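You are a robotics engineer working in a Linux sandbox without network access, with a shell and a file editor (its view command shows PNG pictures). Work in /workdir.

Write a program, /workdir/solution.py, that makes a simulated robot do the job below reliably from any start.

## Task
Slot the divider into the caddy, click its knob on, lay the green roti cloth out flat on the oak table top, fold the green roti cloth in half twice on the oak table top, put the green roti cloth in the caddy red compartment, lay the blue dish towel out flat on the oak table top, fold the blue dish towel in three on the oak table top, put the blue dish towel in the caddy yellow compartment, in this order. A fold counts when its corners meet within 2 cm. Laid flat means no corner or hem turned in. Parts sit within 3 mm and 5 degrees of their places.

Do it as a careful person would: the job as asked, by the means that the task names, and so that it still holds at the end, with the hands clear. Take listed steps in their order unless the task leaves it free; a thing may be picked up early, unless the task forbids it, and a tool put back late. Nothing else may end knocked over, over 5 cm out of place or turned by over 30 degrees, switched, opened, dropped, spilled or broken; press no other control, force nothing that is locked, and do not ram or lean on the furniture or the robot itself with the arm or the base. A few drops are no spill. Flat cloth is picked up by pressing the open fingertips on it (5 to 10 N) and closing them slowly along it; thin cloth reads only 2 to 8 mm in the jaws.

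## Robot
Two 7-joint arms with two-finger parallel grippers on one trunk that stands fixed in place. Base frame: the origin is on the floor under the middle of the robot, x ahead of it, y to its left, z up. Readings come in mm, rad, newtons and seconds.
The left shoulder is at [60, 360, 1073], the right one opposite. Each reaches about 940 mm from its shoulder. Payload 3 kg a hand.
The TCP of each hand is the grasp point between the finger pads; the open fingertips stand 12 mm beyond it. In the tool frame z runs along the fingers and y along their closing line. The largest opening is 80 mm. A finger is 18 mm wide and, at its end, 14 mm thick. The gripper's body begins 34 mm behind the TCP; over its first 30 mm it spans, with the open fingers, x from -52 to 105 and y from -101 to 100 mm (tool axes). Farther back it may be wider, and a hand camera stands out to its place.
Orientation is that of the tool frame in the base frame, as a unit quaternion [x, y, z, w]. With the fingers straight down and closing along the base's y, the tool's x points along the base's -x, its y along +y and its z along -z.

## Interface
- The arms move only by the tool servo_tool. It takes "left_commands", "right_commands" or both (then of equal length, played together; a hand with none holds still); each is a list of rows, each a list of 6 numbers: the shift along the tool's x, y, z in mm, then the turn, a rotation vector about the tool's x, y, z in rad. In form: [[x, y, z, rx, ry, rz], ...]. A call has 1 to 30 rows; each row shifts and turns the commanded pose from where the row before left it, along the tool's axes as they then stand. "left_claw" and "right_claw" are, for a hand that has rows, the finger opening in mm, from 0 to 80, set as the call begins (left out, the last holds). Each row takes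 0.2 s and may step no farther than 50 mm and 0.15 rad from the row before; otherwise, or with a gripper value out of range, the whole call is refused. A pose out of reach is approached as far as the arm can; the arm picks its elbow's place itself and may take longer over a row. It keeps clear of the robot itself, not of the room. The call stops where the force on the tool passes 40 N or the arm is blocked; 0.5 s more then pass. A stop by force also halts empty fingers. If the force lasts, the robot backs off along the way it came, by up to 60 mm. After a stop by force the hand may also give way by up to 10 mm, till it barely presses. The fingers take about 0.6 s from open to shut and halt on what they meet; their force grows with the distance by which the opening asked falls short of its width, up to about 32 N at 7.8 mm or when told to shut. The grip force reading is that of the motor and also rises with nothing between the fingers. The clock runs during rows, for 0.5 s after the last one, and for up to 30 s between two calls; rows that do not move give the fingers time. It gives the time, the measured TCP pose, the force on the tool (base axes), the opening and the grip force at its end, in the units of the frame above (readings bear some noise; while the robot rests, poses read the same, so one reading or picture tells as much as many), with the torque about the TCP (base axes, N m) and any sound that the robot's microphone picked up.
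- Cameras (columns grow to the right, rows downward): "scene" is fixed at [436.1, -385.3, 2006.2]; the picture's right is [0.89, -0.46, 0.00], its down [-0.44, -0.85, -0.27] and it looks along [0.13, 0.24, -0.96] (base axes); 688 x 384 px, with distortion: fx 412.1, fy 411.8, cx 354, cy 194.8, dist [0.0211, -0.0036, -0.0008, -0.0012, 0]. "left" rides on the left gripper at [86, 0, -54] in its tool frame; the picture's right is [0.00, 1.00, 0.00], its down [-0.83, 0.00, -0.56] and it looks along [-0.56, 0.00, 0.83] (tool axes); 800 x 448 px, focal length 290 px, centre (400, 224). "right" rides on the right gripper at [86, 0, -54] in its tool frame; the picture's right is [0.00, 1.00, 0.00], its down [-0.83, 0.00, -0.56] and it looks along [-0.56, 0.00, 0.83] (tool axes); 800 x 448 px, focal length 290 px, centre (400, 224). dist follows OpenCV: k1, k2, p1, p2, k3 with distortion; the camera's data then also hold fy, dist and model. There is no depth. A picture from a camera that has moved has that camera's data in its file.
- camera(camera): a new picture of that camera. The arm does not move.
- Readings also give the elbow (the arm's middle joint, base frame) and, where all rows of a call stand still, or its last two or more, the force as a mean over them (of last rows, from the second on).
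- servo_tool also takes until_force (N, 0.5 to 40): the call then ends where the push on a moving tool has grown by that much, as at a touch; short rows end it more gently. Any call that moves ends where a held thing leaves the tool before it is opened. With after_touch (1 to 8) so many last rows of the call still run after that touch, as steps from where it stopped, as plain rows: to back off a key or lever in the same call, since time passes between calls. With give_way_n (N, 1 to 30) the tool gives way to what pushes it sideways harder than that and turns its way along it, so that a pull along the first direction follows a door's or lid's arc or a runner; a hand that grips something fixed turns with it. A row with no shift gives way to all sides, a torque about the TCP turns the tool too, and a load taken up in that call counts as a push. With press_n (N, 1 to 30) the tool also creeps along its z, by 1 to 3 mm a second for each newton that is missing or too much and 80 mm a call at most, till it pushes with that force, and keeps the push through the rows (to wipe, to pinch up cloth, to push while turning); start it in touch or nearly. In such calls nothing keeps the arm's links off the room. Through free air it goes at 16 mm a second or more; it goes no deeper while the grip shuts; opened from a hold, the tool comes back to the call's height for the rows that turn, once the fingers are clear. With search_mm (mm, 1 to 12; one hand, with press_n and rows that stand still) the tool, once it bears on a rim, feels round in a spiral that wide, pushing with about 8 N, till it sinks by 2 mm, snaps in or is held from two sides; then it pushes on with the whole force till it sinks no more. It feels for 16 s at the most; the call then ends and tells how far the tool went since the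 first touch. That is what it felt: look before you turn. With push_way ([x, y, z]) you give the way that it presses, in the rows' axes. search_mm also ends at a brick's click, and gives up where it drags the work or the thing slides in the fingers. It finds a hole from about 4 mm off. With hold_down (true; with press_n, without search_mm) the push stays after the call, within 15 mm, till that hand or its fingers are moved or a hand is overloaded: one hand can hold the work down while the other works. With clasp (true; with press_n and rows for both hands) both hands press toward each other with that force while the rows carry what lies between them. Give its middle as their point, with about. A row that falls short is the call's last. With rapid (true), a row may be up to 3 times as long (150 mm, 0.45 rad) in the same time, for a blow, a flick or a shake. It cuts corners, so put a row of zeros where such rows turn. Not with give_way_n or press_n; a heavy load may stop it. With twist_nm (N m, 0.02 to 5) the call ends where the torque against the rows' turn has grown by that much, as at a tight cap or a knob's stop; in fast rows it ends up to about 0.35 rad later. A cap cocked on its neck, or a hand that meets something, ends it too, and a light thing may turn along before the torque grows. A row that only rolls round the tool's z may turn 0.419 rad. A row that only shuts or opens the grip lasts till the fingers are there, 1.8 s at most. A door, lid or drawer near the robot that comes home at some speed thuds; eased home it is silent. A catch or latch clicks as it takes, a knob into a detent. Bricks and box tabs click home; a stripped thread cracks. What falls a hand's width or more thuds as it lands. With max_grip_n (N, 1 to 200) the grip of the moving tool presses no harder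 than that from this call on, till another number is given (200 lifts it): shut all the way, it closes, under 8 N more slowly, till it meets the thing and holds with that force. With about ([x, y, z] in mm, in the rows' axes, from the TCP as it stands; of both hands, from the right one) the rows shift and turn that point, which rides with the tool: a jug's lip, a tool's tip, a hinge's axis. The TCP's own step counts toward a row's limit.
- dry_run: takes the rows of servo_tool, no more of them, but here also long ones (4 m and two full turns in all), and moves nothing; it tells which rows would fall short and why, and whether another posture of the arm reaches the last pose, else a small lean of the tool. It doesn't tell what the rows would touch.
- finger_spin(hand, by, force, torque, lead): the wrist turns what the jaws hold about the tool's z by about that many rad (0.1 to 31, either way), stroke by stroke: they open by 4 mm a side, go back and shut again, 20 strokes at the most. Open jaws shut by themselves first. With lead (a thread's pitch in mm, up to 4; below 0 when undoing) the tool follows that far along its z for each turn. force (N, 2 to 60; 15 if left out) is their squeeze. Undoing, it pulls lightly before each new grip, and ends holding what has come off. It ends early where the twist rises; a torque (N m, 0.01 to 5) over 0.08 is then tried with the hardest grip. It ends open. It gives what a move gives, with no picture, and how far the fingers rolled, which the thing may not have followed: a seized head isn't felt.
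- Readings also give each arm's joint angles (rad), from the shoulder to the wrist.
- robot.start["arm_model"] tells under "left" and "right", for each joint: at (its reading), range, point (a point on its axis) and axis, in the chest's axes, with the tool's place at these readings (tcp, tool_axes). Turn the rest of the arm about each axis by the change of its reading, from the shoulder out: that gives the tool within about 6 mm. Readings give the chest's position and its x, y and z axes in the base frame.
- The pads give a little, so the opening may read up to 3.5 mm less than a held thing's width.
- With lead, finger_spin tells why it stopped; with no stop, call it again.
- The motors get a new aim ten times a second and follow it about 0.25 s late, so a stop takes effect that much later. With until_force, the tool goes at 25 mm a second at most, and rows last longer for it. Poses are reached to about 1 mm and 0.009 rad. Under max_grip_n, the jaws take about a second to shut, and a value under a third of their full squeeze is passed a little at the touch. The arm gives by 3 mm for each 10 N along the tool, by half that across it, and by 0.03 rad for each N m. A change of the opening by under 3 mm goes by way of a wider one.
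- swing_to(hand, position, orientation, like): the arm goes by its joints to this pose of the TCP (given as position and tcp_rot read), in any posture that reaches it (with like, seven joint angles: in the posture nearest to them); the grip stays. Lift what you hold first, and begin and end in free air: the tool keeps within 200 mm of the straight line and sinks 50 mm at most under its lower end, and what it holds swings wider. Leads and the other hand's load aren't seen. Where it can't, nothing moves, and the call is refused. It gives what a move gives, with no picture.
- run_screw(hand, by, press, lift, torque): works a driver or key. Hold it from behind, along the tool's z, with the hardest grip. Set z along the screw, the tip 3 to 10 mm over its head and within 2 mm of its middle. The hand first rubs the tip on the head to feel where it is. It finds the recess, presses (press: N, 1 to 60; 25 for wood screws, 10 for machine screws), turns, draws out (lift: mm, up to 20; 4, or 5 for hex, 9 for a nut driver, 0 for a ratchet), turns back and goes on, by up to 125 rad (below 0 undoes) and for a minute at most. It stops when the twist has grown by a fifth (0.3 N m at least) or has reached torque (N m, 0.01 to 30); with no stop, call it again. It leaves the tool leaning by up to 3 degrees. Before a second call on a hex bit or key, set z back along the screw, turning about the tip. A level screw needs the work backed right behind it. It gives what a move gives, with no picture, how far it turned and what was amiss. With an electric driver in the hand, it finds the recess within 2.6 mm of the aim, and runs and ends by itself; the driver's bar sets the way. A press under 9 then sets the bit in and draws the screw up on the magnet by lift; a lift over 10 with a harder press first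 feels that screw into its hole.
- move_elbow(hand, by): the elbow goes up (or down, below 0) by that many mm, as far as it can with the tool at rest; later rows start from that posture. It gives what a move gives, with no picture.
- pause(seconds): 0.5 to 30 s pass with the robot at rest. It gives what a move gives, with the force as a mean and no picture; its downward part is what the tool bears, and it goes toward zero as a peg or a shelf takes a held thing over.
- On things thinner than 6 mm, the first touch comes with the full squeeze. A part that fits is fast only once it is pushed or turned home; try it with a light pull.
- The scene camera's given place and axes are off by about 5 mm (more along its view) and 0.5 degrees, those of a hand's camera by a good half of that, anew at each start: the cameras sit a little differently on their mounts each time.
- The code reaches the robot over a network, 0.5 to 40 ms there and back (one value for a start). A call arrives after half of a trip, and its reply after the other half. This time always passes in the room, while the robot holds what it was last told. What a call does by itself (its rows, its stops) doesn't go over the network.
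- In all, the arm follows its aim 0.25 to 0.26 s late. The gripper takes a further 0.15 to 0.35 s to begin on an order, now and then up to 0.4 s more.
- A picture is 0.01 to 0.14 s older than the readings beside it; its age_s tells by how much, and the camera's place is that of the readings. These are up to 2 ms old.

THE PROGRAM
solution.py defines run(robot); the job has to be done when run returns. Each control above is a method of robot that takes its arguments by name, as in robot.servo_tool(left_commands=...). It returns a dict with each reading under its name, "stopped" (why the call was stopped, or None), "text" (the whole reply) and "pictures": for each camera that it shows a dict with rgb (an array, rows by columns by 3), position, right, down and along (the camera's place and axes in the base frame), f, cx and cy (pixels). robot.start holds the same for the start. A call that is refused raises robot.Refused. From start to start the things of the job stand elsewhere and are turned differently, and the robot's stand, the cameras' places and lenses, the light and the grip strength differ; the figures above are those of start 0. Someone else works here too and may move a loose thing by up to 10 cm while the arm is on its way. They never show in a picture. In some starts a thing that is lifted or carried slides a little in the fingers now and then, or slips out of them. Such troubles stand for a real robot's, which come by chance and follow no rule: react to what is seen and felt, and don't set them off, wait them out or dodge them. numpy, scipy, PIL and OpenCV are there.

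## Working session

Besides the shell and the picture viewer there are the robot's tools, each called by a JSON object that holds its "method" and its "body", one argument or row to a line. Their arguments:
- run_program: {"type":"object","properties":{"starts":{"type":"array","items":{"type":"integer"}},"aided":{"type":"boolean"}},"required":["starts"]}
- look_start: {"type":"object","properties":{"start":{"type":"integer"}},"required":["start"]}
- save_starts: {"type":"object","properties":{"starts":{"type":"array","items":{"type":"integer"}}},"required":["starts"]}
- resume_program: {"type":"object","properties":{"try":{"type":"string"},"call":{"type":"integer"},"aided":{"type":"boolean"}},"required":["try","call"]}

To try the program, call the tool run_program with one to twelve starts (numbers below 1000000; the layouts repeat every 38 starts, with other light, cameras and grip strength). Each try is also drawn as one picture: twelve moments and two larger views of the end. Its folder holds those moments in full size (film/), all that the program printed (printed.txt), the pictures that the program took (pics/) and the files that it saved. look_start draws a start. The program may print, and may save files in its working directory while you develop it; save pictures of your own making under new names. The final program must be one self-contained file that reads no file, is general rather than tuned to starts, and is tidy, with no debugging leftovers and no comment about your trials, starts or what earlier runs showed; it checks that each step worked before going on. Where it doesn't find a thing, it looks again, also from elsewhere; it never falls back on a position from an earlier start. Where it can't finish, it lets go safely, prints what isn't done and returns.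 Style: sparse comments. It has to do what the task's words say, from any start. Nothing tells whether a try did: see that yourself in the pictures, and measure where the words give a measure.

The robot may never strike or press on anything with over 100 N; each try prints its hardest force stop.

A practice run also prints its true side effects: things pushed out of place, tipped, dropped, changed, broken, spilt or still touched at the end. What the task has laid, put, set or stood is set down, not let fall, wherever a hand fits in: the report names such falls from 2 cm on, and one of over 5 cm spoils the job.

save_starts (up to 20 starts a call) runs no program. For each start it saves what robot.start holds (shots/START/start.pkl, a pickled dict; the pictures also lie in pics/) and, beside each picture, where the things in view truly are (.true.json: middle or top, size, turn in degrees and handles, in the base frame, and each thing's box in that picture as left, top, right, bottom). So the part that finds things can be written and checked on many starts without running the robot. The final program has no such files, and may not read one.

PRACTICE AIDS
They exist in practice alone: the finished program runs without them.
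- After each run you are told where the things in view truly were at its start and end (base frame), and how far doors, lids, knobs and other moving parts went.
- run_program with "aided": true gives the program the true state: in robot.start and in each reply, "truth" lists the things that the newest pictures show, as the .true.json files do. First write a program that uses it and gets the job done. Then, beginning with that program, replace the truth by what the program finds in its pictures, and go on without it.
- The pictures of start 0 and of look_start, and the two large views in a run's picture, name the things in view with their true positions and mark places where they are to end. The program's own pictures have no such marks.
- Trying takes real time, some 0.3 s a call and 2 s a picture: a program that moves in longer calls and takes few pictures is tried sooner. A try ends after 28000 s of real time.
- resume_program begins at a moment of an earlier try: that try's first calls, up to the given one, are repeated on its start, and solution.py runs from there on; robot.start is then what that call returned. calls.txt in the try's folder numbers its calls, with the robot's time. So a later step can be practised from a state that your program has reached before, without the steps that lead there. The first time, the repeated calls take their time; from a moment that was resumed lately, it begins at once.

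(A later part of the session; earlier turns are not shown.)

```bash
cd /workdir; cat dev/p1_sheet.py dev/p2_rigid.py
```

```text
class Corner:
    """A tip of a cloth's outline; `square` tells how much it looks like a corner of the weave."""

    def __init__(self, sheet, k):
        n = len(sheet.rim)
        sides = [(k + d * np.arange(8, 30)) % n for d in (-1, 1)]
        self.k, self.point = k, sheet.rim[k]
        self.ways = [d * unit(sheet.along[s].mean(0)) for d, s in zip((-1, 1), sides)]
        angle = math.acos(np.clip(-self.ways[0] @ self.ways[1], -1, 1))
        skew = np.mean([sheet.skew[s].mean() for s in sides])
        blunt = max(0.0, angle - sheet.bend[k])
        self.square = math.exp(-((angle - math.pi / 2) / 0.45) ** 2 - (skew / 0.28) ** 2 - (blunt / 0.4) ** 2)
        self.inward = unit(sheet.rim[(k + 20) % n] + sheet.rim[k - 20] - 2 * self.point)


class Sheet:
    """The outline of a cloth on the table, counterclockwise in steps of 1 mm, with its hems and corners."""

    def __init__(self, view, colour, lo, hi, z, fence=None):
        self.lo, self.colour = np.array(lo, float), colour
        self.img, seen = view.plan(lo, hi, z)
        warm, red, _ = against_oak(self.img, seen)
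        dyes = {'green': (red < -0.42) & (warm - red > -0.12), 'blue': (warm < -0.85) & (warm - red < -0.35)}
        dyes = {k: morph(m & seen, cv2.MORPH_OPEN, 1) for k, m in dyes.items()}
        gap = {k: ndimage.distance_transform_edt(~m) if m.any() else np.full(m.shape, 999.0) for k, m in dyes.items()}
        mask = seen & (warm < -0.2) & (gap[colour] < 24) & (gap[colour] <= np.minimum(*gap.values()))
        if fence is not None:
            mask &= cv2.fillConvexPoly(np.zeros(mask.shape, np.uint8), np.int32(fence - self.lo), 1) > 0
        mask = ndimage.binary_fill_holes(morph(morph(mask, cv2.MORPH_CLOSE, 2), cv2.MORPH_OPEN, 2))
        labels, n = ndimage.label(mask)
        self.mask = labels == 1 + np.argmax(np.bincount(labels.ravel())[1:]) if n else mask
        self.area = int(self.mask.sum())
        if self.area < 1500:
            self.area = 0
            return
        self.whole = not (morph(self.mask, cv2.MORPH_DILATE, 3) & ~seen).any()
        self.middle = self.lo + ndimage.center_of_mass(self.mask)[::-1]
        self.ink = blur(red if colour == 'green' else warm, 1.0)
        self.trace()
        peak = np.abs(self.bend) >= ndimage.maximum_filter1d(np.abs(self.bend), 25, mode='wrap')
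        self.kinks = np.flatnonzero(peak & (np.abs(self.bend) > 0.62))
        self.corners = [Corner(self, k) for k in self.kinks if self.bend[k] > 0.85]
        self.hems = self.find_hems()

    def sample(self, img, points):
        return ndimage.map_coordinates(img, np.moveaxis((points - self.lo)[..., ::-1], -1, 0), order=1)

    def trace(self):
        c = max(cv2.findContours(self.mask.astype(np.uint8), cv2.RETR_EXTERNAL, cv2.CHAIN_APPROX_NONE)[0], key=len)[::-1, 0]
        c = ndimage.gaussian_filter1d(c.astype(float), 1.5, axis=0, mode='wrap')
        c = np.vstack([c, c[:1]])
        s = np.r_[0, np.cumsum(np.linalg.norm(np.diff(c, axis=0), axis=1))]
        c = self.rim = self.lo + np.stack([np.interp(np.arange(0, s[-1]), s, c[:, k]) for k in (0, 1)], 1)
        back, ahead = c - np.roll(c, 14, 0), np.roll(c, -14, 0) - c
        self.bend = wrap(np.arctan2(ahead[:, 1], ahead[:, 0]) - np.arctan2(back[:, 1], back[:, 0]))
        t = np.roll(c, -6, 0) - np.roll(c, 6, 0)
        self.along = t / (np.linalg.norm(t, axis=1, keepdims=True) + 1e-9)
        self.inward = np.stack([-self.along[:, 1], self.along[:, 0]], 1)
        g = cv2.Sobel(self.ink, cv2.CV_32F, 1, 0) + 1j * cv2.Sobel(self.ink, cv2.CV_32F, 0, 1)
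        weave = np.abs(g) ** 2 * morph(self.mask, cv2.MORPH_ERODE, 5) * np.exp(4j * np.angle(g))
        re, im = (self.sample(blur(a, 8 if self.colour == 'green' else 12), c + 8 * self.inward) for a in (weave.real, weave.imag))
        self.skew = np.abs(wrap(np.arctan2(im, re) / 4 - np.arctan2(t[:, 1], t[:, 0]), math.pi / 2))
        stripes = g ** 2 * morph(self.mask, cv2.MORPH_ERODE, 5)
        re, im = (self.sample(blur(a, 14), c + 14 * self.inward) for a in (stripes.real, stripes.imag))
        self.lengthwise = np.cos(np.arctan2(im, re) - 2 * np.arctan2(t[:, 1], t[:, 0])) < 0

    def find_hems(self):
        """Stretches of the outline that run with the weave, as first index and length."""
        n = len(self.rim)
        good = ndimage.median_filter(self.skew, 25, mode='wrap') < 0.24
        for c in self.corners:
            for d in (-1, 1):
                if good[(c.k + 14 * d) % n]:
                    good[(c.k + d * np.arange(15)) % n] = True
        good[self.kinks] = False
        first = int(np.argmin(good))
        labels, _ = ndimage.label(np.roll(good, -first))
        return [((s.start + first - 1) % n, s.stop - s.start + 1) for s, in ndimage.find_objects(labels) if s.stop - s.start > 50]

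    def square_at(self, k):
        return max([c.square for c in self.corners if abs(wrap(c.k - k, len(self.rim))) < 8], default=0.0)

    def box(self):
        """The four corners of the least rectangle round the outline, counterclockwise from the near right one."""
        b = cv2.boxPoints(cv2.minAreaRect((self.rim - self.lo).astype(np.float32))) + self.lo
        b = np.array(sorted(b, key=lambda p: heading(p - b.mean(0))))
        return np.roll(b, -np.argmax([unit(d) @ way(-0.2) for d in np.roll(b, -1, 0) - b]), 0)

    def quad(self):
        """Corners where the outline's four sides would meet, and by how much each side falls in at most."""
        b = self.box()
        marks = [int(np.argmin(np.linalg.norm(self.rim - p, axis=1))) for p in b]
        sides = [self.rim[(i + np.arange((j - i) % len(self.rim) + 1)) % len(self.rim)] for i, j in zip(marks, np.roll(marks, -1))]
        if min(map(len, sides)) < 30:
            return b, np.full(4, 99.0)
        lines = [cv2.fitLine(np.float32(side[8:-8]), cv2.DIST_L1, 0, 0.01, 0.01).ravel() for side in sides]
        normals = [perp(l[:2]) * np.sign(perp(l[:2]) @ (self.middle - l[2:])) for l in lines]
        if min(abs(perp(normals[k - 1]) @ normals[k]) for k in range(4)) < 0.5:
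            return b, np.full(4, 99.0)
        q = np.array([np.linalg.solve([normals[k - 1], normals[k]], [normals[k - 1] @ lines[k - 1][2:], normals[k] @ lines[k][2:]]) for k in range(4)])
        return q, np.array([((side - l[2:]) @ n).max() for side, l, n in zip(sides, lines, normals)])


PARK = {'left': (vec(500, 440, 980), tool(-0.9)), 'right': (vec(480, -420, 960), tool(0.9))}
HAND = np.array([[x, y, z] for x in np.linspace(-52, 105, 13) for y in np.linspace(-100, 100, 15) for z in (-34, -64)
                 if abs(x) < 30 or abs(y) < 55])


def hand_shape(opening):
    """Points on the hand's body and on its fingers, in the tool frame."""
    fingers = [(x, side * (opening / 2 + y), z) for x in (-9, 9) for side in (-1, 1) for y, z in ((0, TIP), (14, TIP), (22, -12), (28, -30))]
    return np.vstack([HAND, fingers])


def eye(place, R):
    """The pose that brings the hand's camera to this place."""
    return place - R @ CAMERA_AT, R


def lengthways(pose):
    return pose[1][:, 0] * np.sign(pose[1][1, 0])


class Bench:
    """The table and the caddy on it, and the fitting of the caddy's parts by the right hand."""

    def __init__(self, arms):
        self.arms = arms
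        self.holder = self.knob = None
        self.views = []

    def inside(self, x, y, z):
        return self.caddy[0] + self.caddy[1] @ vec(x, y, z)

    def watch(self):
        """Where the left hand sees the slot from the side."""
        return eye(self.inside(0, 440, 185), tool(-math.pi / 2, 0.62))

    def find_caddy(self):
        a, above = self.arms, vec(440, -330)
        for elsewhere in (vec(600, -250), vec(400, -450), vec(450, -150), vec(600, -450)):
            a.move(a.rise(200), {'right': eye(at(above, TOP + 450), tool(0, -0.3)), 'left': eye(vec(480, 330, TOP + 470), tool(0, -0.35))}, claw=80)
            view = a.look('right')
            rough = spot_caddy(view, TOP)
            pose, share = align([view], CADDY, lambda x: nudged(rough, x[:3], UP * x[3]), vec(20, 20, 8, 0.1)) if rough else (None, 0)
            log('find caddy', share * 100, pose and pose[0])  #dbg
            if share > 0.7:
                self.caddy = at(pose[0], TOP), pose[1]
                return view
            centred = rough and rough[0][:2] - vec(90, 0)
            above = centred if rough and norm(centred - above) > 30 else elsewhere
        raise Trouble('the caddy is not in sight')

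    def survey(self):
        """Find the table and the caddy, and learn from the caddy how the hand cameras sit."""
        a = self.arms
        views = {'right': [self.find_caddy()], 'left': [a.look('left')]}
        for stop in ({'right': (self.inside(30, -110, 230), tool(1.57)), 'left': a.stretched('left', self.inside(0, 230, 250), tool(-1.57))},
                     {'right': (self.inside(60, 0, 240), tool(3.0, -0.15)), 'left': self.watch()}):
            a.move(stop)
            for h in HANDS:
                views[h].append(a.look(h))
        rough = self.caddy

        def place(x):
            for h, mount in zip(HANDS, (x[4:10], x[10:])):
                a.mount[h] = mount
                for view in views[h]:
                    view.remount(mount)
            return nudged(rough, x[:3], UP * x[3])
        spread = np.r_[10, 10, 0.1, 0.01, np.tile(np.repeat([0.6, 0.001], 3), 2)]
        self.caddy, share = align(views['left'][1:] + views['right'], CADDY, place, spread, (16, 10, 6, 4, 2.5))
        log('caddy', self.caddy[0], yaw_of(self.caddy[1] @ DOWN) * 573, share * 100, *[m * np.repeat([1, 57.3], 3) for m in a.mount.values()])  #dbg
        if share < 0.7:
            raise Trouble('the views of the caddy do not agree')
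        self.table = spot_table([views[h][0] for h in HANDS], self.caddy)
        self.views = views['right'] + views['left']
        self.knob = self.sighted(KNOB, self.views)

    def refit(self, view):
        """Follow the caddy, which slides easily; False if it is not where it was."""
        for reaches, needed in (((5, 3, 2.5), 0.45), ((20, 12, 7, 4, 2.5), 0.55)):
            pose, share = standing([view], CADDY, self.caddy, reaches=reaches)
            log('refit', pose[0] * 10, yaw_of(pose[1] @ DOWN) * 573, share * 100)  #dbg
            if share > needed:
                if norm(pose[0] - self.caddy[0]) > 1.2 or abs(yaw_of(pose[1] @ self.caddy[1].T @ DOWN)) > 0.008:
                    self.caddy = pose
                return True
        return False

    def side_view(self):
        """The left camera's view of the slot, with the caddy found anew if it has been moved."""
        a = self.arms
        view = a.look('left')
        if not self.refit(view):
            a.move({'left': eye(vec(480, self.caddy[0][1] + 400, TOP + 430), tool(-math.pi / 2, 0))})
            above = a.look('left')
            rough = spot_caddy(above, self.caddy[0][2])
            self.caddy = standing([above], CADDY, rough)[0] if rough else self.caddy
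            a.move({'left': self.watch()})
            view = a.look('left')
            if not self.refit(view):
                raise Trouble('the caddy is lost from sight')
        return view

    def sighted(self, shape, views):
        spot, reaches = (spot_knob, (6, 4, 2.5)) if shape is KNOB else (spot_divider, (40, 20, 10, 6, 4, 2.5))
        for view in views:
            fits = [standing([view], shape, pose, reaches=reaches) for pose in spot(view, self.caddy)]
            fits = [(pose, share) for pose, share in fits if share > 0.8 and (abs(pose[0][:2] - self.table) < TABLE).all()]
            log('sighted', *[(int(100 * s), p[0].round(1).tolist()) for p, s in fits])  #dbg
            if fits:
                return max(fits, key=lambda fit: fit[1])[0]

    def search(self, shape):
        """Look for a thing that stands on the table, from one place after another."""
        a = self.arms
        for place in ((-20, -130, 340), (0, -300, 330), (0, 30, 300), (-200, -50, 400), (-200, -350, 400)):
            a.move(a.rise(), {'right': a.nearer('right', *eye(at(self.table, TOP) + place, tool(0, -0.2))), 'left': PARK['left']}, claw=80)
            pose = self.sighted(shape, [a.look('right')])
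            if pose:
                return pose
        raise Trouble('it is not standing anywhere in sight')

    def room(self, P, hollow=False):
        """How far these points stay from the table, the wall behind it and the things on it."""
        boxes = [(self.holder, vec(110, 30, -9)), (self.knob, vec(25, 25, 13))]
        parts = [((0, 0), at(HALF, RIM + 1))]
        if hollow:
            parts = [((side * (HALF[0] - 4), 0), (8, HALF[1], RIM)) for side in (-1, 1)] + [((0, side * (HALF[1] - 4)), (HALF[0], 8, RIM)) for side in (-1, 1)]
            parts += [((0, SLOT), (HALF[0], 8, FLOOR + 2 * BOARD[2])), ((0, SLOT), (18, 18, ON_PEG + 13))]
        boxes += [((self.inside(*xy, 0), self.caddy[1]), np.array(half)) for xy, half in parts]
        gaps = [P[:, 2] - TOP + 10 * hollow, self.table[0] + TABLE[0] - 5 - P[:, 0]]
        for thing, half in boxes:
            if thing:
                gaps.append((abs((P - thing[0]) @ thing[1]) * vec(1, 1, 0) + (P[:, 2:] - thing[0][2]) * UP - half).max(1))
        return np.min(gaps)

    def easiest(self, ways, opening):
        """Of grips with their costs, the cheapest that is in reach and has room on its way in."""
        best = math.inf, None
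        for cost, p, R in sorted(ways, key=lambda w: w[0]):
            cost += max(0, 4 - self.arms.spare('right', p, R))
            if cost < best[0]:
                cost += max(0, 6 - min(self.room(p + (hand_shape(opening) - back * UP) @ R.T) for back in (0, 20, 40))) / 3
                best = min(best, (cost, (p, R)), key=lambda b: b[0])
        return best[1]

    def divider_grip(self, pose):
        along, ways = lengthways(pose), []
        for roll in np.arange(0, 0.7, 0.025):
            for pitch in (0, -0.1, 0.1, -0.2, 0.2):
                R = turn(along, -roll) @ turn(np.cross(UP, along), pitch) @ tool(heading(along))
                ways += [(5 * roll + abs(pitch) + abs(shift) / 90, pose[0] + shift * along + UP * (BOARD[2] - 10 + 6 * roll), R) for shift in range(-75, 76, 15)]
        return self.easiest(ways, 36)

    def knob_grip(self, pose):
        p = pose[0] + UP * 9.5
        out = heading(p - self.arms.shoulder['right'])
        return self.easiest([(lean + abs(yaw) / 30, p, tool(out + yaw, lean, out)) for yaw in (0, -0.8, 0.8, 1.57, 2.35, math.pi)
                             for lean in (np.arange(0, 0.95, 0.05) if yaw in (0, math.pi) else [0])], 48)

    def take(self, shape, pose, grip, opening, width):
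        """Close in on a thing, look again, grip it and ease it up; gives its pose and the hand's, or None."""
        a = self.arms
        for height in (110, 60):
            p, R = grip(pose)
            a.move(a.rise() if height > 100 else {}, {'right': (p - height * R[:, 2], R), 'left': PARK['left']}, claw=80)
            pose, share = standing([a.look('right')], shape, pose, reaches=(14, 8, 5, 3))
            log('close', pose[0] * 10, share * 100)  #dbg
            truth(a, 'near', pose)  #dbg
            if share < 0.5:
                return None
        p, R = grip(pose)
        a.move({'right': (p - 55 * R[:, 2], R)}, claw=opening)
        a.move({'right': (p - 36 * R[:, 2], R)})
        if a.feel({'right': (p, R)}, 6):
            a.move({'right': (p - 60 * R[:, 2], R)})
            return None
        a.steer('right', (p, R), 6)
        a.hold(['right'], 1, claw=0)
        say(a, 'gripped')  #dbg
        hand = a.pose('right')
        if abs(a.width('right') - width) < 4:
            a.play(a.route([{'right': (p - 28 * R[:, 2], R)}], 10))
            say(a, 'lifted')  #dbg
        if abs(a.width('right') - width) < 4:
            a.move({'right': (at(p - 60 * R[:, 2], TOP + 135), R)}, step=30)
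            return pose, hand

    def in_hand(self, shape, local, views, spread):
        """Where the held thing now sits in the right hand's frame."""
        hand = self.arms.pose('right')
        pose, share = edgewise(views, shape, carried(hand, local), hand[1][:, 1], spread, reaches=(16, 10, 6, 4, 2.5))
        found = carried(inverse(hand), pose)
        log('in hand', found[0] * 10, 'moved', (found[0] - local[0]) * 10, Rot.from_matrix(found[1] @ local[1].T).as_rotvec() * 573, share * 100)  #dbg
        truth(self.arms, 'held', pose)  #dbg
        return found if share > 0.25 else local

    def bringing(self, local, x, y, z, slant=np.eye(3)):
        """The right hand's pose that brings the held thing to this place in the caddy."""
        return carried((self.inside(x, y, z), self.caddy[1] @ slant), inverse(local))

    def let_go(self, opening, lower=False):
        a = self.arms
        if lower and 4 < a.width('right') < 30:
            a.feel({'right': (at(a.aim['right'][0], TOP + 20), a.aim['right'][1])}, 4)
        a.hold(['right'], 1, claw=opening)
        a.move(a.shifted(['right'], UP * 90))

    def sits(self, shape, height):
        """Whether the left camera sees this part level in the middle of the slot, at this height."""
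        self.arms.move({'left': self.watch()})
        view = self.side_view()
        home = self.inside(0, SLOT, height), self.caddy[1]
        pose, share = align([view], shape, lambda x: nudged(home, UP * x[0], home[1][:, 1] * x[1]), vec(8, 0.1), (6, 4, 2.5))
        log('sits', (pose[0] - home[0]) * 10, pose[1][2, 0] * 573, share * 100)  #dbg
        truth(self.arms, 'seated', pose)  #dbg
        return share > 0.4 and -6 < pose[0][2] - home[0][2] < 2.5 and abs(pose[1][2, 0]) < (0.15 if shape is KNOB else 0.015)

    def insert(self, local):
        """Work the near end in between its ribs, draw it up to the wall, then work the far end in."""
        a = self.arms
        sway = np.tile([0, 0.5, 1, 0.5, 0, -0.5, -1, -0.5], 2)

        def to(x, near, far, near_aside=0.0, far_aside=0.0):
            slant = turn(UP, (far_aside - near_aside) / (2 * BOARD[0])) @ turn(vec(0, 1, 0), (near - far) / (2 * BOARD[0]))
            return self.bringing(local, x, SLOT + (near_aside + far_aside) / 2, RIM + BOARD[2] + (near + far) / 2, slant)
        a.play(a.route([{'right': to(0, 55, 55), 'left': self.watch()}]))
        for attempt, bias in enumerate((0, 0, 4, -4, 7, -7)):
            a.play(a.route([{'right': to(0, 20, 20)}]))
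            if a.width('right') < 4:
                return False
            local = self.in_hand(DIVIDER, local, [self.side_view()], vec(8, 8, 0.1))
            wide = 2.5 + 0.5 * attempt
            a.play(a.route([{'right': to(2.2, 6, 12)}, {'right': to(2.2, -2, 5)}], 6))
            a.play({'right': [to(2.2, z, 5, y, y) for z, y in zip(np.linspace(-3, -11, 16), wide * sway)]
                    + [to(x, -11, 5) for x in (2.2, 0.5, -1.2)] + [to(-1.2, -11, z) for z in (2, -1)]}, until_force=20)
            say(a, 'dipped')  #dbg
            a.play(a.route([{'right': to(-1, -12, z, 0, y)} for z, y in zip(np.linspace(-3, -12, 16), bias + (wide + 0.5) * sway)] + [{'right': to(0, -14, -14)}]), until_force=20)
            say(a, 'level')  #dbg
            local = self.in_hand(DIVIDER, local, [self.side_view()], vec(8, 8, 0.1))
            p, R = carried(a.pose('right'), local)
            log('ends', p[2] + vec(-1, 1) * BOARD[0] * R[2, 0] - self.inside(0, 0, RIM + BOARD[2])[2])  #dbg
            if p[2] + BOARD[0] * abs(R[2, 0]) < self.inside(0, 0, RIM + BOARD[2] - 8)[2]:
                bottom = to(0, FLOOR - RIM, FLOOR - RIM)
                for newtons in (6, 10, 15):
                    a.feel({'right': (bottom[0] - 2 * UP, bottom[1])}, newtons, 5)
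                    say(a, 'down')  #dbg
                    if a.pose('right')[0][2] < bottom[0][2] + 2.5:
                        return True
            print('RETRY', end=' ')  #dbg
        return False

    def slot_divider(self):
        pose = self.sighted(DIVIDER_ON_OAK, self.views)
        for _ in range(4):
            taken = self.take(DIVIDER_ON_OAK, pose or self.search(DIVIDER_ON_OAK), self.divider_grip, 36, 8)
            if taken:
                self.holder, (p, R) = taken
                along = lengthways(self.holder)
                upright = turn(along, -math.asin(R[2, 1] * np.sign(np.cross(UP, along) @ R[:, 1]))) @ R
                local = carried(inverse((p, upright)), (self.holder[0], turn(UP, heading(along))))
                self.arms.play(self.arms.route([{'right': self.arms.nearer('right', at(self.arms.aim['right'][0], TOP + 150), upright)}]))
                self.insert((local[0] * vec(1, 0, 1), local[1]))
            self.let_go(36, lower=bool(taken) and self.arms.pose('right')[0][2] > TOP + 60)
            if taken and self.sits(DIVIDER, FLOOR + BOARD[2]):
                return
            print('AGAIN', end=' ')  #dbg
            pose = None
        raise Trouble('it would not go in')

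    def push_on(self, local):
        """Bring the knob over the peg and push till it clicks."""
        a = self.arms
        for dx, dy in ((0, 0), (0, 0), (0, -2), (0, 2), (2, 0), (-2, 0), (0, -4), (0, 4), (4, 0), (-4, 0)):
            to = lambda z: self.bringing(local, dx, SLOT + dy, ON_PEG + z)
            a.play(a.route([{'right': to(30), 'left': self.watch()}]))
            if a.width('right') < 18:
                return False
            local = self.in_hand(KNOB, local, [self.side_view(), a.look('right')], vec(2, 2, 0.02))
            a.play(a.route([{'right': to(16)}], 6))
            for newtons in (6, 14):
                a.steer('right', to(-3), newtons)
                say(a, 'push')  #dbg
                if 'snap' in a.read['text']:
                    return True
                if a.pose('right')[0][2] > to(6)[0][2]:
                    break
            print('RETRY', end=' ')  #dbg
        return False

    def click_knob(self):
        pose, self.knob = self.knob, None
        for _ in range(4):
            taken = self.take(KNOB, pose or self.search(KNOB), self.knob_grip, 48, 24.5)
            clicked = False
            if taken:
                pose, hand = taken
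                local = carried(inverse(hand), (pose[0], turn(UP, wrap(yaw_of(hand[1]), math.pi))))
                clicked = self.push_on((local[0] * vec(1, 0, 1), local[1]))
            self.let_go(50, lower=bool(taken) and not clicked)
            if taken and self.sits(KNOB, ON_PEG) or clicked:
                return
            print('AGAIN', end=' ')  #dbg
            pose = None
        raise Trouble('it would not click on')
```

```bash
cd /workdir; ls runs | tail -12; for d in runs/043_*; do echo $d; cat $d/printed.txt | head -c 1100; echo; done; cat dev/gv.py
```

```text
040_start176
040_start177
041_start160
042_start161
043_start191
043_start196
043_start202
043_start205
043_start207
043_start210
043_start213
043_start217
runs/043_start191
RETRY RETRY AGAIN RIGID it is not standing anywhere in sight RETRY RETRY RETRY RETRY RETRY RETRY RETRY RETRY RETRY RETRY AGAIN RIGID it is not standing anywhere in sight onel onel | 23 next | 44 hem | 68 hem | 84 d13 g14 s7 stroke | 77 d7 g6 s23 hem | 81 d5 g4 s9 w 2.2 1.7 (9 6 L281 o-23,-13 s-6) [ 294 147 291 143 d6 ] LIFT w 3.3 3.3 [ 145 146 151 146 d2 ] t455
onel relax | 28 next | 39 skew | 37 next | 58 hem | 80 d13 g17 s32 hem relax | 84 d16 g21 s1 stroke | 75 d10 g13 s28 hem | 82 d19 g21 s5 stroke | 74 d13 g17 s33 hem | 79 d15 g21 s18 stroke | 72 d14 g17 s40 hem | 79 d24 g27 s8 stroke T: it would not lie flat t840

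runs/043_start196
onel onel | 27 next | 58 hem | 79 d31 g34 s16 stroke | 72 d13 g17 s42 TROUBLE a pose was out of reach | 72 d13 g17 s43 hem | 79 d28 g33 s18 stroke | 74 d17 g18 s31 hem | 80 d24 g25 s12 stroke | 71 d16 g20 s44 hem | 81 d27 g31 s6 stroke | 73 d11 g16 s36 hem | 79 d30 g36 s14 stroke T: it would not lie flat t486
onel | 22 onel | 26 next | 65 hem | 83 d5 g4 s4 w 1.9 2.0 (16 2 L255 o-12,-16 s-14) [ 289 143 294 146 d11 ] LIFT w 8.4 10.3 w 4.0 3.5 [ 151 169 151 147 d20 ] BAD Traceback (most recent call last):
  File "<frozen runpy>", line 203, in _run_module_as_main
  File "<frozen runpy>", line 88, in _run_code
  File "solution.py", line 1699, in run
    if n == 1 and ORDER.index(sid) % 2:
                  ~~~~~~~~~~~^^^^^
ValueError: 19 is not in list

runs/043_start202
onel onel | 26 skew | 25 MISS next | 24 next | 47 next | 69 hem | 81 d7 g6 s8 w 1.9 1.9 (6 6 L292 o-3,-32 s28) [ 295 145 289 144 d5 ] LIFT w 5.6 4.6 w 3.8 [ 162 158 145 150 d21 ] BAD t387
onel relax | 27 next | 59 hem | 82 d3 g1 s12 hem | 72 d10 g9 s66 hem | 82 d3 g3 s8 w 1.9 2.0 (7 4 L292 o-3,-17 s12) [ 294 145 293 146 d7 ] LIFT w 5.0 3.2 [ 154 152 149 147 d11 ] t630

runs/043_start205
AGAIN AGAIN AGAIN AGAIN RIGID it would not click on onel relax onel | 27 skew | 62 hem | 81 d25 g22 s12 hem | 82 d17 g16 s5 stroke | 74 d13 g17 s33 hem | 82 d18 g25 s6 stroke | 74 d13 g15 s32 next | 65 onel | 34 next | 65 hem | 76 d32 g43 s19 hem | 76 d13 g15 s28 hem relax w 2.3 1.8 (13 4 L273 o15,-13 s7) [ 295 145 294 149 d10 ] LIFT w 5.8 3.6 w 3.3 [ 156 148 149 147 d9 ] t705

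runs/043_start207
onel onel | 27 next | 48 hem | 66 hem | 67 hem | 83 d5 g4 s9 w 2.1 1.9 (8 3 L286 o-2,-13 s-2) relax [ 300 144 291 146 d4 ] LIFT w 2.7 2.7 [ 177 156 148 148 d25 ] BAD t340
onel relax | 27 next | 39 hem | 80 d5 g5 s13 hem | 78 d36 g38 s23 hem | 82 d7 g4 s6 w 1.6 1.9 (10 8 L279 o-30,-34 s1) [ 297 149 291 149 d8 ] LIFT w 7.5 3.4 w 3.1 relax [ 151 162 143 153 d10 ] Traceback (most recent call last):
  File "<frozen runpy>", line 203, in _run_module_as_main
  File "<frozen runpy>", line 88, in _run_code
  File "solution.py", line 1699, in run
    if n == 1 and ORDER.index(sid) % 2:
                  ~~~~~~~~~~~^^^^^
ValueError: 33 is not in list

runs/043_start210
onel onel | 31 MISS hem | 30 next | 56 hem | 82 d9 g5 s9 hem | 84 d5 g6 s2 w 2.1 2.0 (4 6 L287 o-16,-10 s-2) [ 296 144 292 142 d5 ] LIFT w 2.7 6.9 w 3.1 relax [ 159 157 140 148 d14 ] BAD t346
onel | 21 onel | 38 next | 48 hem | 82 d11 g11 s7 stroke | 76 d10 g13 s27 hem | 82 d7 g7 s8 w 2.3 2.2 (8 10 L277 o-12,-19 s9) [ 299 148 295 143 d12 ] LIFT w 3.1 7.9 w 3.2 [ 151 153 148 149 d7 ] Traceback (most recent call last):
  File "<frozen runpy>", line 203, in _run_module_as_main
  File "<frozen runpy>", line 88, in _run_code
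  File "solution.py", line 1699, in run
    if n == 1 and ORDER.index(sid) % 2:
                  ~~~~~~~~~~~^^^^^
ValueError: 26 is not in list

runs/043_start213
onel onel onel MISS | 33 hem | 48 hem | 83 d4 g4 s6 w 2.7 2.3 (7 6 L288 o-11,8 s-18) [ 296 141 292 145 d5 ] LIFT w 6.9 10.0 w 3.3 3.5 [ 165 159 145 145 d17 ] BAD t309
onel relax | 21 next | 38 MISS hem | 37 skew | 59 hem | 82 d4 g7 s5 w 1.9 9.4 (4 9 L270 o8,-13 s31) [ 289 142 292 146 d3 ] LIFT w 2.7 4.9 relax [ 147 150 149 144 d3 ] Traceback (most recent call last):
  File "<frozen runpy>", line 203, in _run_module_as_main
  File "<frozen runpy>", line 88, in _run_code
  File "solution.py", line 1699, in run
    if n == 1 and ORDER.index(sid) % 2:
                  ~~~~~~~~~~~^^^^^
ValueError: 21 is not in list

runs/043_start217
onel onel | 28 skew | 53 hem | 82 d3 g2 s6 w 1.8 2.1 (9 2 L291 o-8,-8 s13) [ 291 146 290 143 d4 ] LIFT w 3.1 5.1 [ 151 153 151 143 d7 ] t273
onel relax | 22 onel | 30 next | 31 hem | 35 next | 44 next | 37 MISS next | 38 next | 35 onel | 27 next | 64 hem | 66 hem | 78 d8 g7 s22 hem T: it would not lie flat t679

import sys,glob,cv2,numpy as np
# gv.py out pattern runs... : one row per run of the debug pictures whose names match
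import re
S=int(sys.argv[2]); rows=[]
for r in sys.argv[4:]:
  for d in sorted(glob.glob(f'/workdir/runs/{r}*')):
    ims=[]; ws=[]
    for f in sorted(glob.glob(d+'/[cswpqj][0-9]*.png'),key=lambda f:f.split('/')[-1][1:4]):
        n=f.split('/')[-1]
        if not re.search(sys.argv[3],n): continue
        im=cv2.imread(f)
        if n[0]=='w':
            ws.append(im)
            if len(ws)<2: continue
            im=np.vstack(ws); ws=[]
        elif n[0]=='s':
            m=((im[...,0]==0)&(im[...,1]==255)&(im[...,2]==255))|((im[...,0]==0)&(im[...,1]==0)&(im[...,2]==255))
            ys,xs=np.nonzero(m)
            if len(xs): c=((xs.min()+xs.max())/2,(ys.min()+ys.max())/2); k=int(max(np.ptp(xs),np.ptp(ys),130)+50); im=cv2.getRectSubPix(cv2.copyMakeBorder(im,200,200,200,200,0),(k,k),(c[0]+200,c[1]+200))
        elif n[0]=='q': im=im[:,100:700]
        elif n[0]=='j': pass
        elif n[0]=='p': im=im[0:448,176:624]
        else: im=im[10:230,290:510]
        sc=S/im.shape[0]; im=cv2.resize(im,(int(im.shape[1]*sc),S),interpolation=cv2.INTER_AREA if sc<1 else cv2.INTER_CUBIC)
        cv2.putText(im,d.split('start')[1]+' '+n[1:-4],(3,S-5),0,0.42,(0,255,255),1); ims.append(im)
    row=[]
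    for im in ims:
        if sum(i.shape[1] for i in row)+im.shape[1]>2000: rows.append(np.hstack(row)); row=[]
        row.append(im)
    if row: rows.append(np.hstack(row))
if len(sys.argv[1].split(':'))>1:
    out=[]; 
    for r in rows:
        if out and out[-1].shape[1]+r.shape[1]+6<=2000: out[-1]=np.hstack([out[-1],r[:,:6]*0,r])
        else: out.append(r)
    rows=out
W=max(r.shape[1] for r in rows)
cv2.imwrite('/workdir/view/'+sys.argv[1].split(':')[0]+'.png',np.vstack([cv2.copyMakeBorder(r,0,2,0,W-r.shape[1],0) for r in rows]))
```

```bash
cd /workdir; python dev/gv.py a 240 'stroke|hem|next|flat' 043_start196 043_start191
```

```text
(no output)
```

View /workdir/view/a.png

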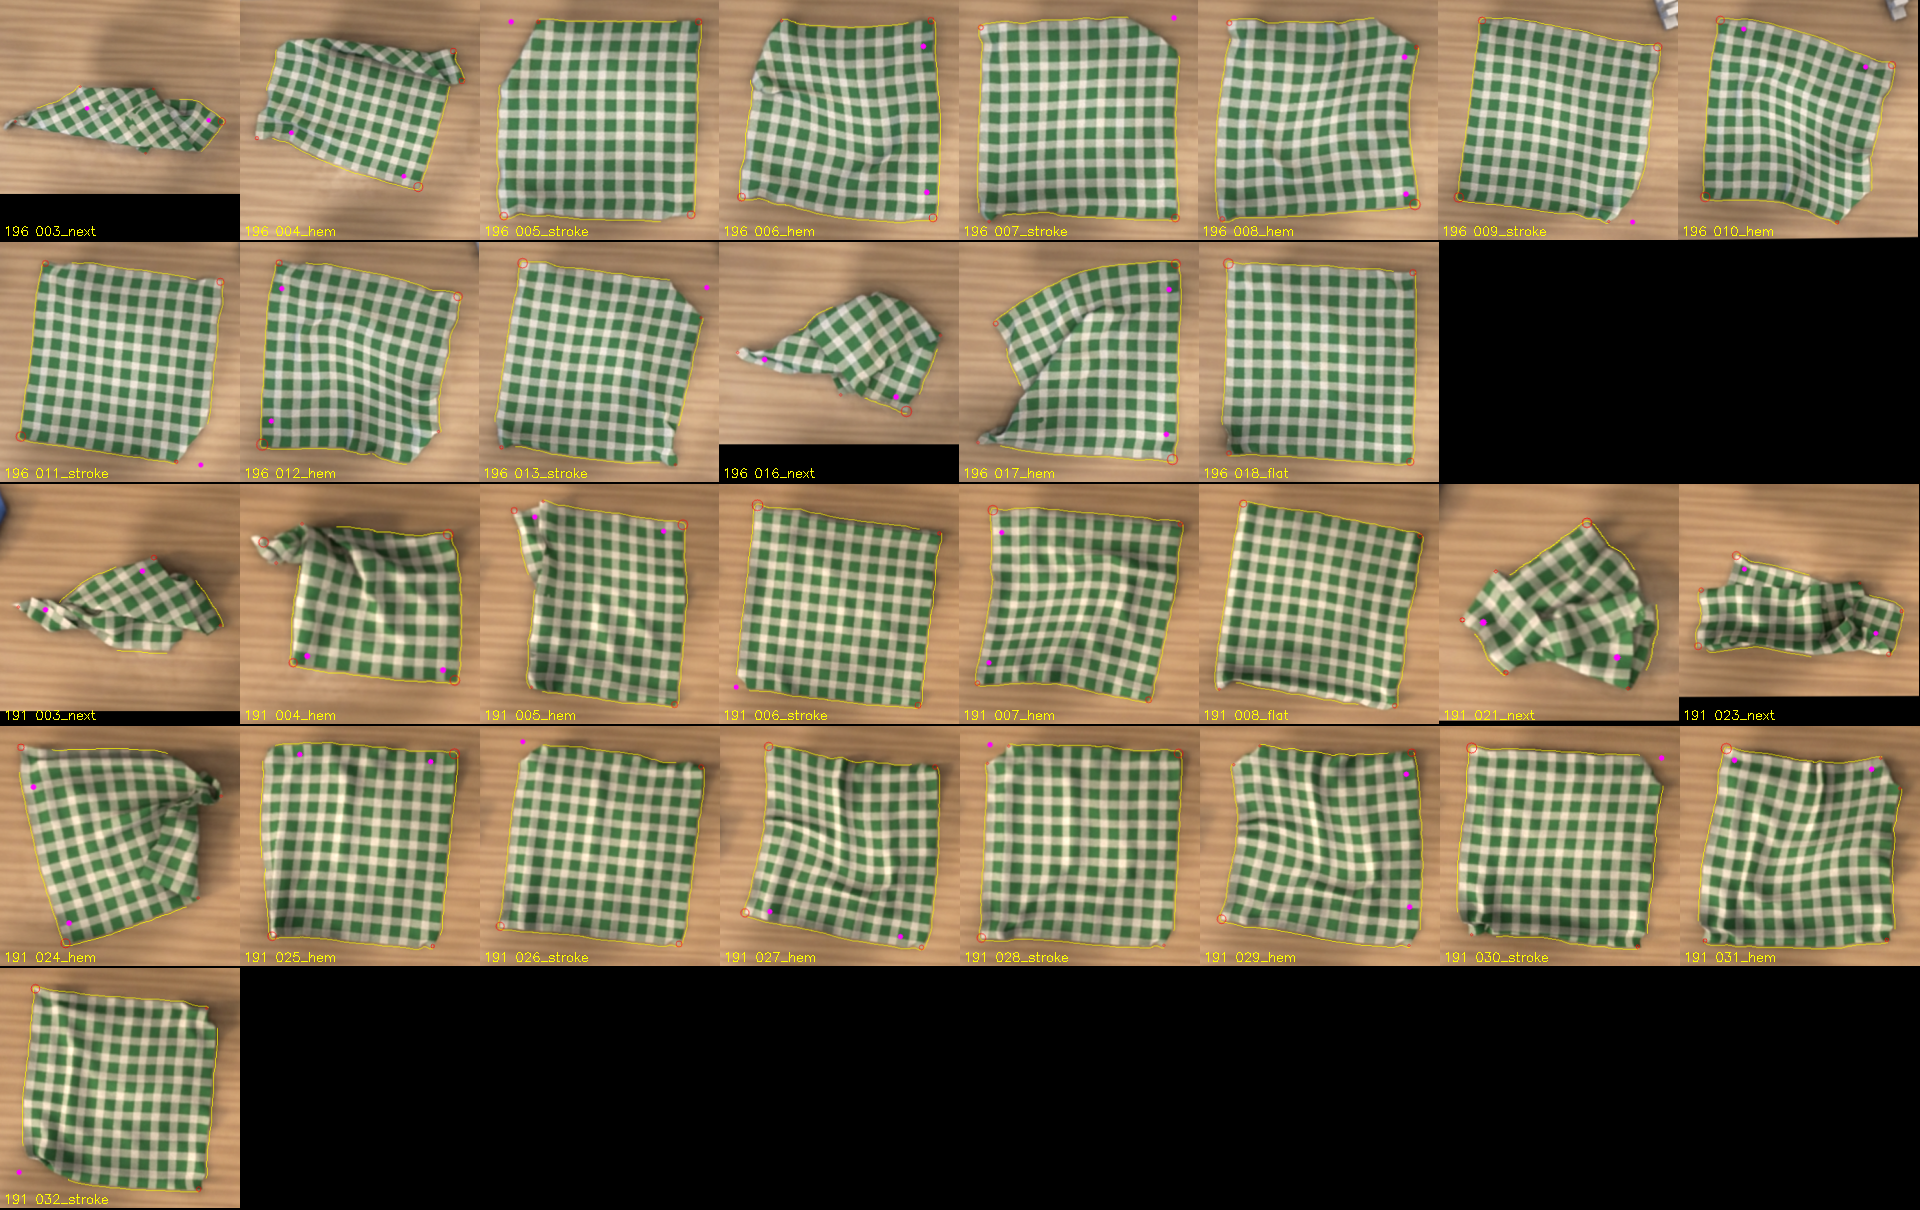

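```bash
cd /workdir; python dev/gv.py a 200 'fold|quarter|jaws|hang' 043_start191 043_start196 043_start202 043_start205 043_start207
```

```text
(no output)
```

View /workdir/view/a.png

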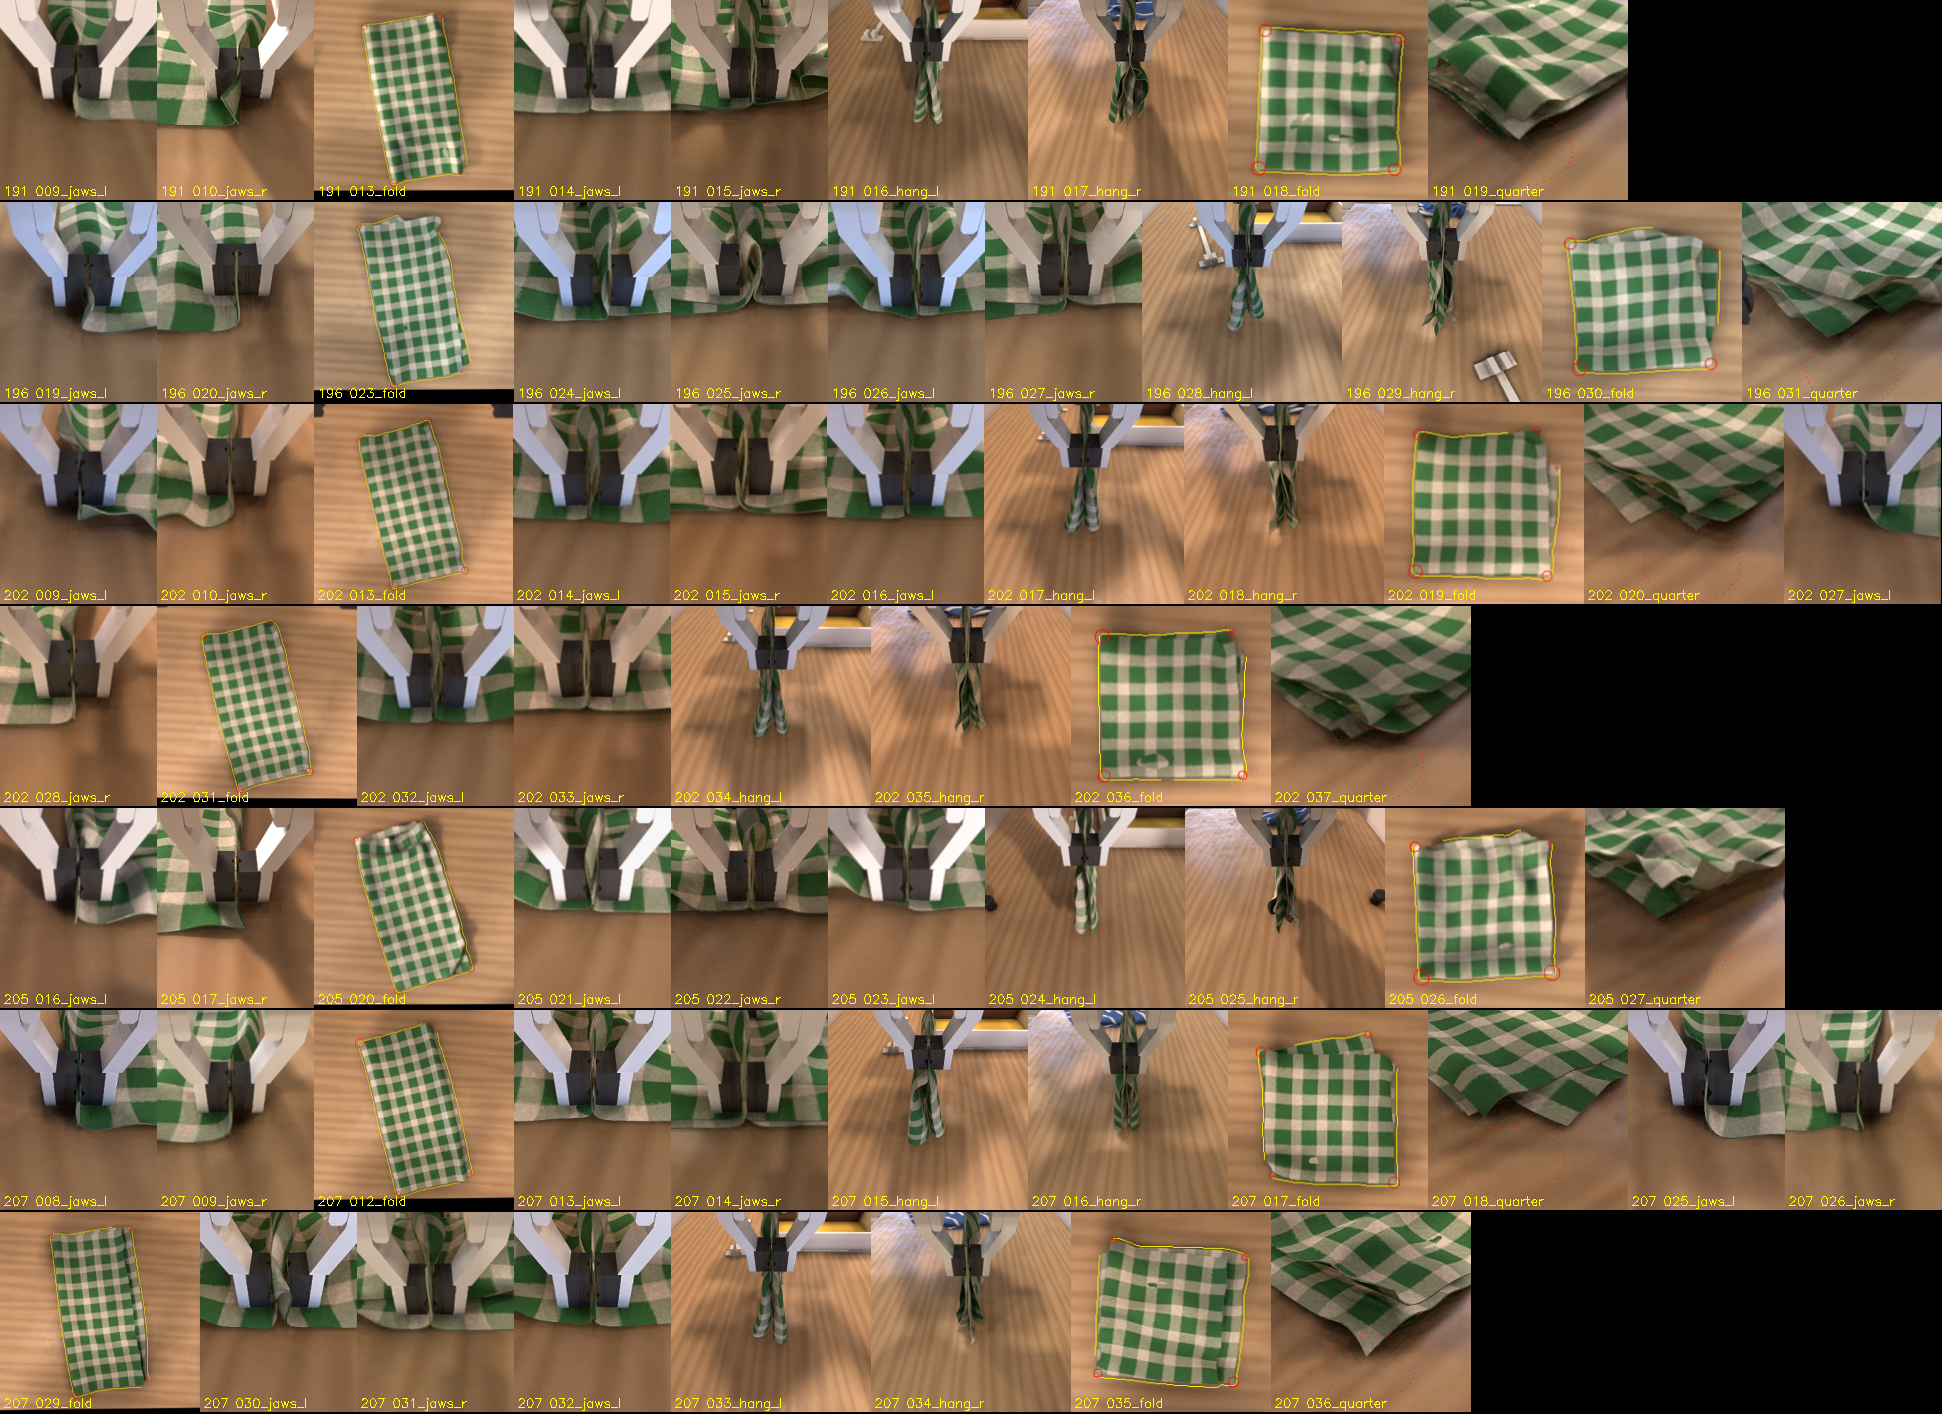

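```bash
cd /workdir; ls runs/043_start202 | head -70 | tr '\n' ' '; ls runs/043_start202/pics | head -5; python - <<'E'
import glob,cv2,numpy as np
fs=[]
for d in sorted(glob.glob('runs/043_*')):
    js=sorted(glob.glob(d+'/j*.png'))
    fs+=js[:2]
ims=[cv2.resize(cv2.imread(f)[40:220,50:170],None,fx=2,fy=2,interpolation=cv2.INTER_CUBIC) for f in fs]
cv2.imwrite('view/a.png',np.vstack([np.hstack(ims[:8]),np.hstack(ims[8:16])]))
E
```

```text
c020_quarter.png c037_quarter.png calls.txt film film.png j009_jaws_l.png j010_jaws_r.png j014_jaws_l.png j015_jaws_r.png j016_jaws_l.png j027_jaws_l.png j028_jaws_r.png j032_jaws_l.png j033_jaws_r.png k001_right.pkl k002_left.pkl k003_left.pkl k004_right.pkl k005_left.pkl k006_right.pkl k007_right.pkl k008_right.pkl k009_left.pkl k010_left.pkl k011_left.pkl k012_right.pkl k013_right.pkl k014_left.pkl k015_right.pkl k016_left.pkl k017_left.pkl k018_left.pkl k019_left.pkl k020_left.pkl k021_left.pkl k022_left.pkl k023_left.pkl k024_left.pkl k025_left.pkl k026_left.pkl k027_left.pkl k028_left.pkl k029_right.pkl k030_left.pkl k031_right.pkl k032_left.pkl k033_left.pkl k034_right.pkl k035_left.pkl k036_left.pkl k037_right.pkl k038_left.pkl k039_left.pkl k040_left.pkl k041_left.pkl k042_left.pkl k043_left.pkl k044_left.pkl k045_left.pkl k046_left.pkl k047_right.pkl k048_left.pkl k049_right.pkl k050_left.pkl k051_left.pkl k052_right.pkl k053_left.pkl k054_right.pkl k055_left.pkl k056_left.pkl 000_left.json
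000_left.png
000_right.json
000_right.png
000_scene.json
```

View /workdir/view/a.png

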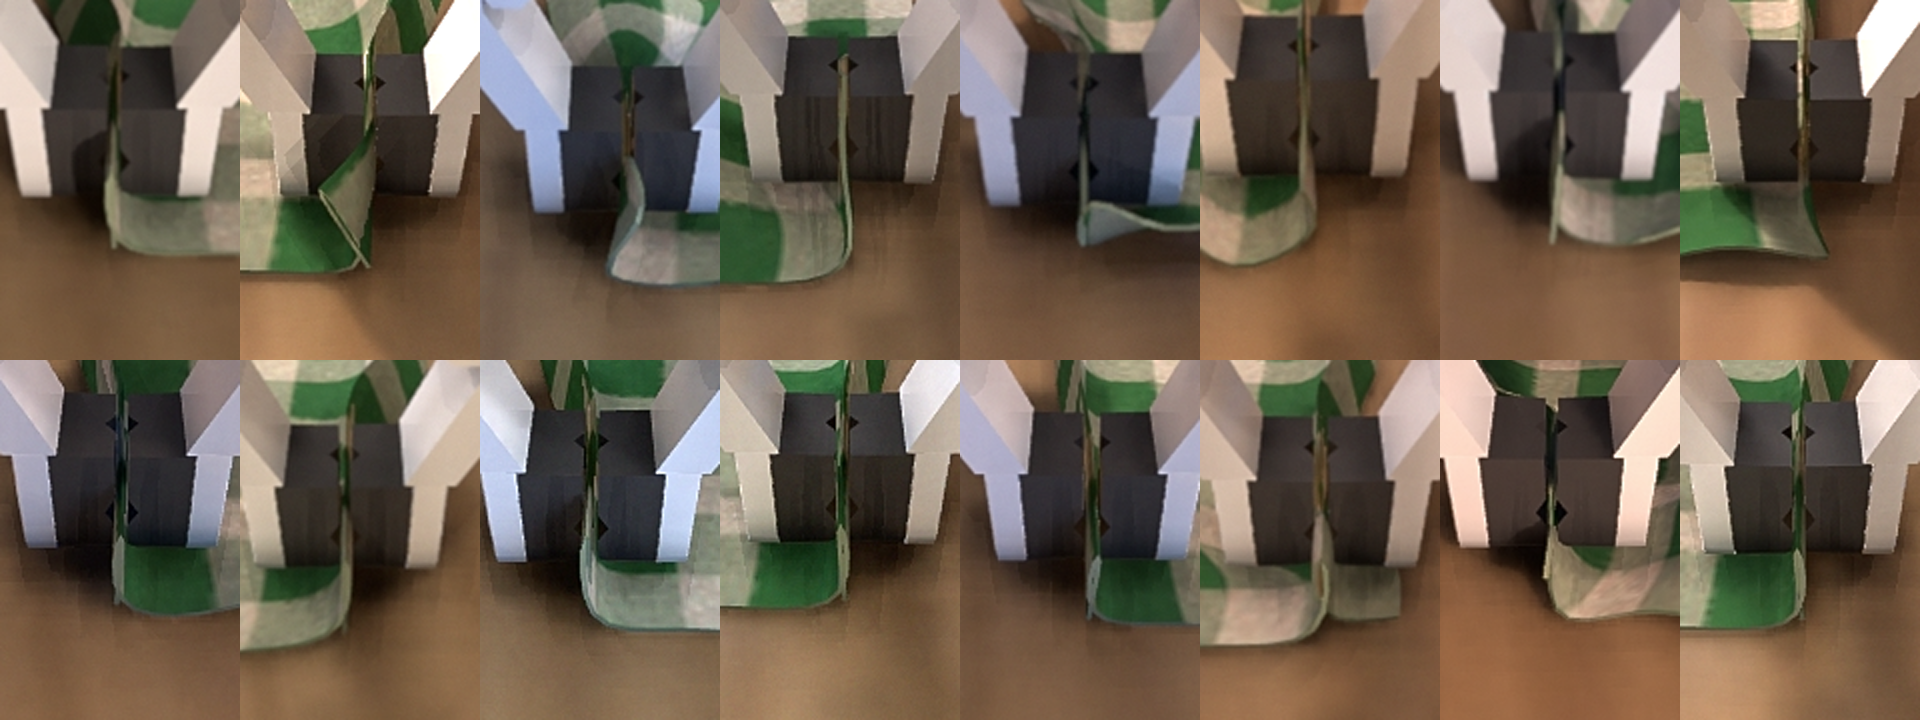

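```bash
cd /workdir; cat > dev/t_q.py <<'E'
import sys,glob,cv2,numpy as np,re
ims=[]
for r in sys.argv[1:]:
  for d in sorted(glob.glob(f'/workdir/runs/{r}*')):
    for f in sorted(glob.glob(d+'/s[0-9]*_fold.png')):
        im=cv2.imread(f)
        m=((im[...,0]==0)&(im[...,1]==255)&(im[...,2]==255))|((im[...,0]==0)&(im[...,1]==0)&(im[...,2]==255))
        ys,xs=np.nonzero(m)
        if not len(xs) or max(np.ptp(xs),np.ptp(ys))>215: continue
        c=((xs.min()+xs.max())/2,(ys.min()+ys.max())/2)
        im=cv2.getRectSubPix(cv2.copyMakeBorder(im,200,200,200,200,0),(200,200),(c[0]+200,c[1]+200))
        im=cv2.resize(im,(330,330),interpolation=cv2.INTER_CUBIC)
        cv2.putText(im,d.split('/')[-1].replace('start','')+' '+f.split('/')[-1][1:4],(3,325),0,0.5,(0,255,255),1); ims.append(im)
while len(ims)%6: ims.append(ims[0]*0)
cv2.imwrite('/workdir/view/a.png',np.vstack([np.hstack(ims[i:i+6]) for i in range(0,len(ims),6)]))
E
python dev/t_q.py 043 040 039
```

```text
(no output)
```

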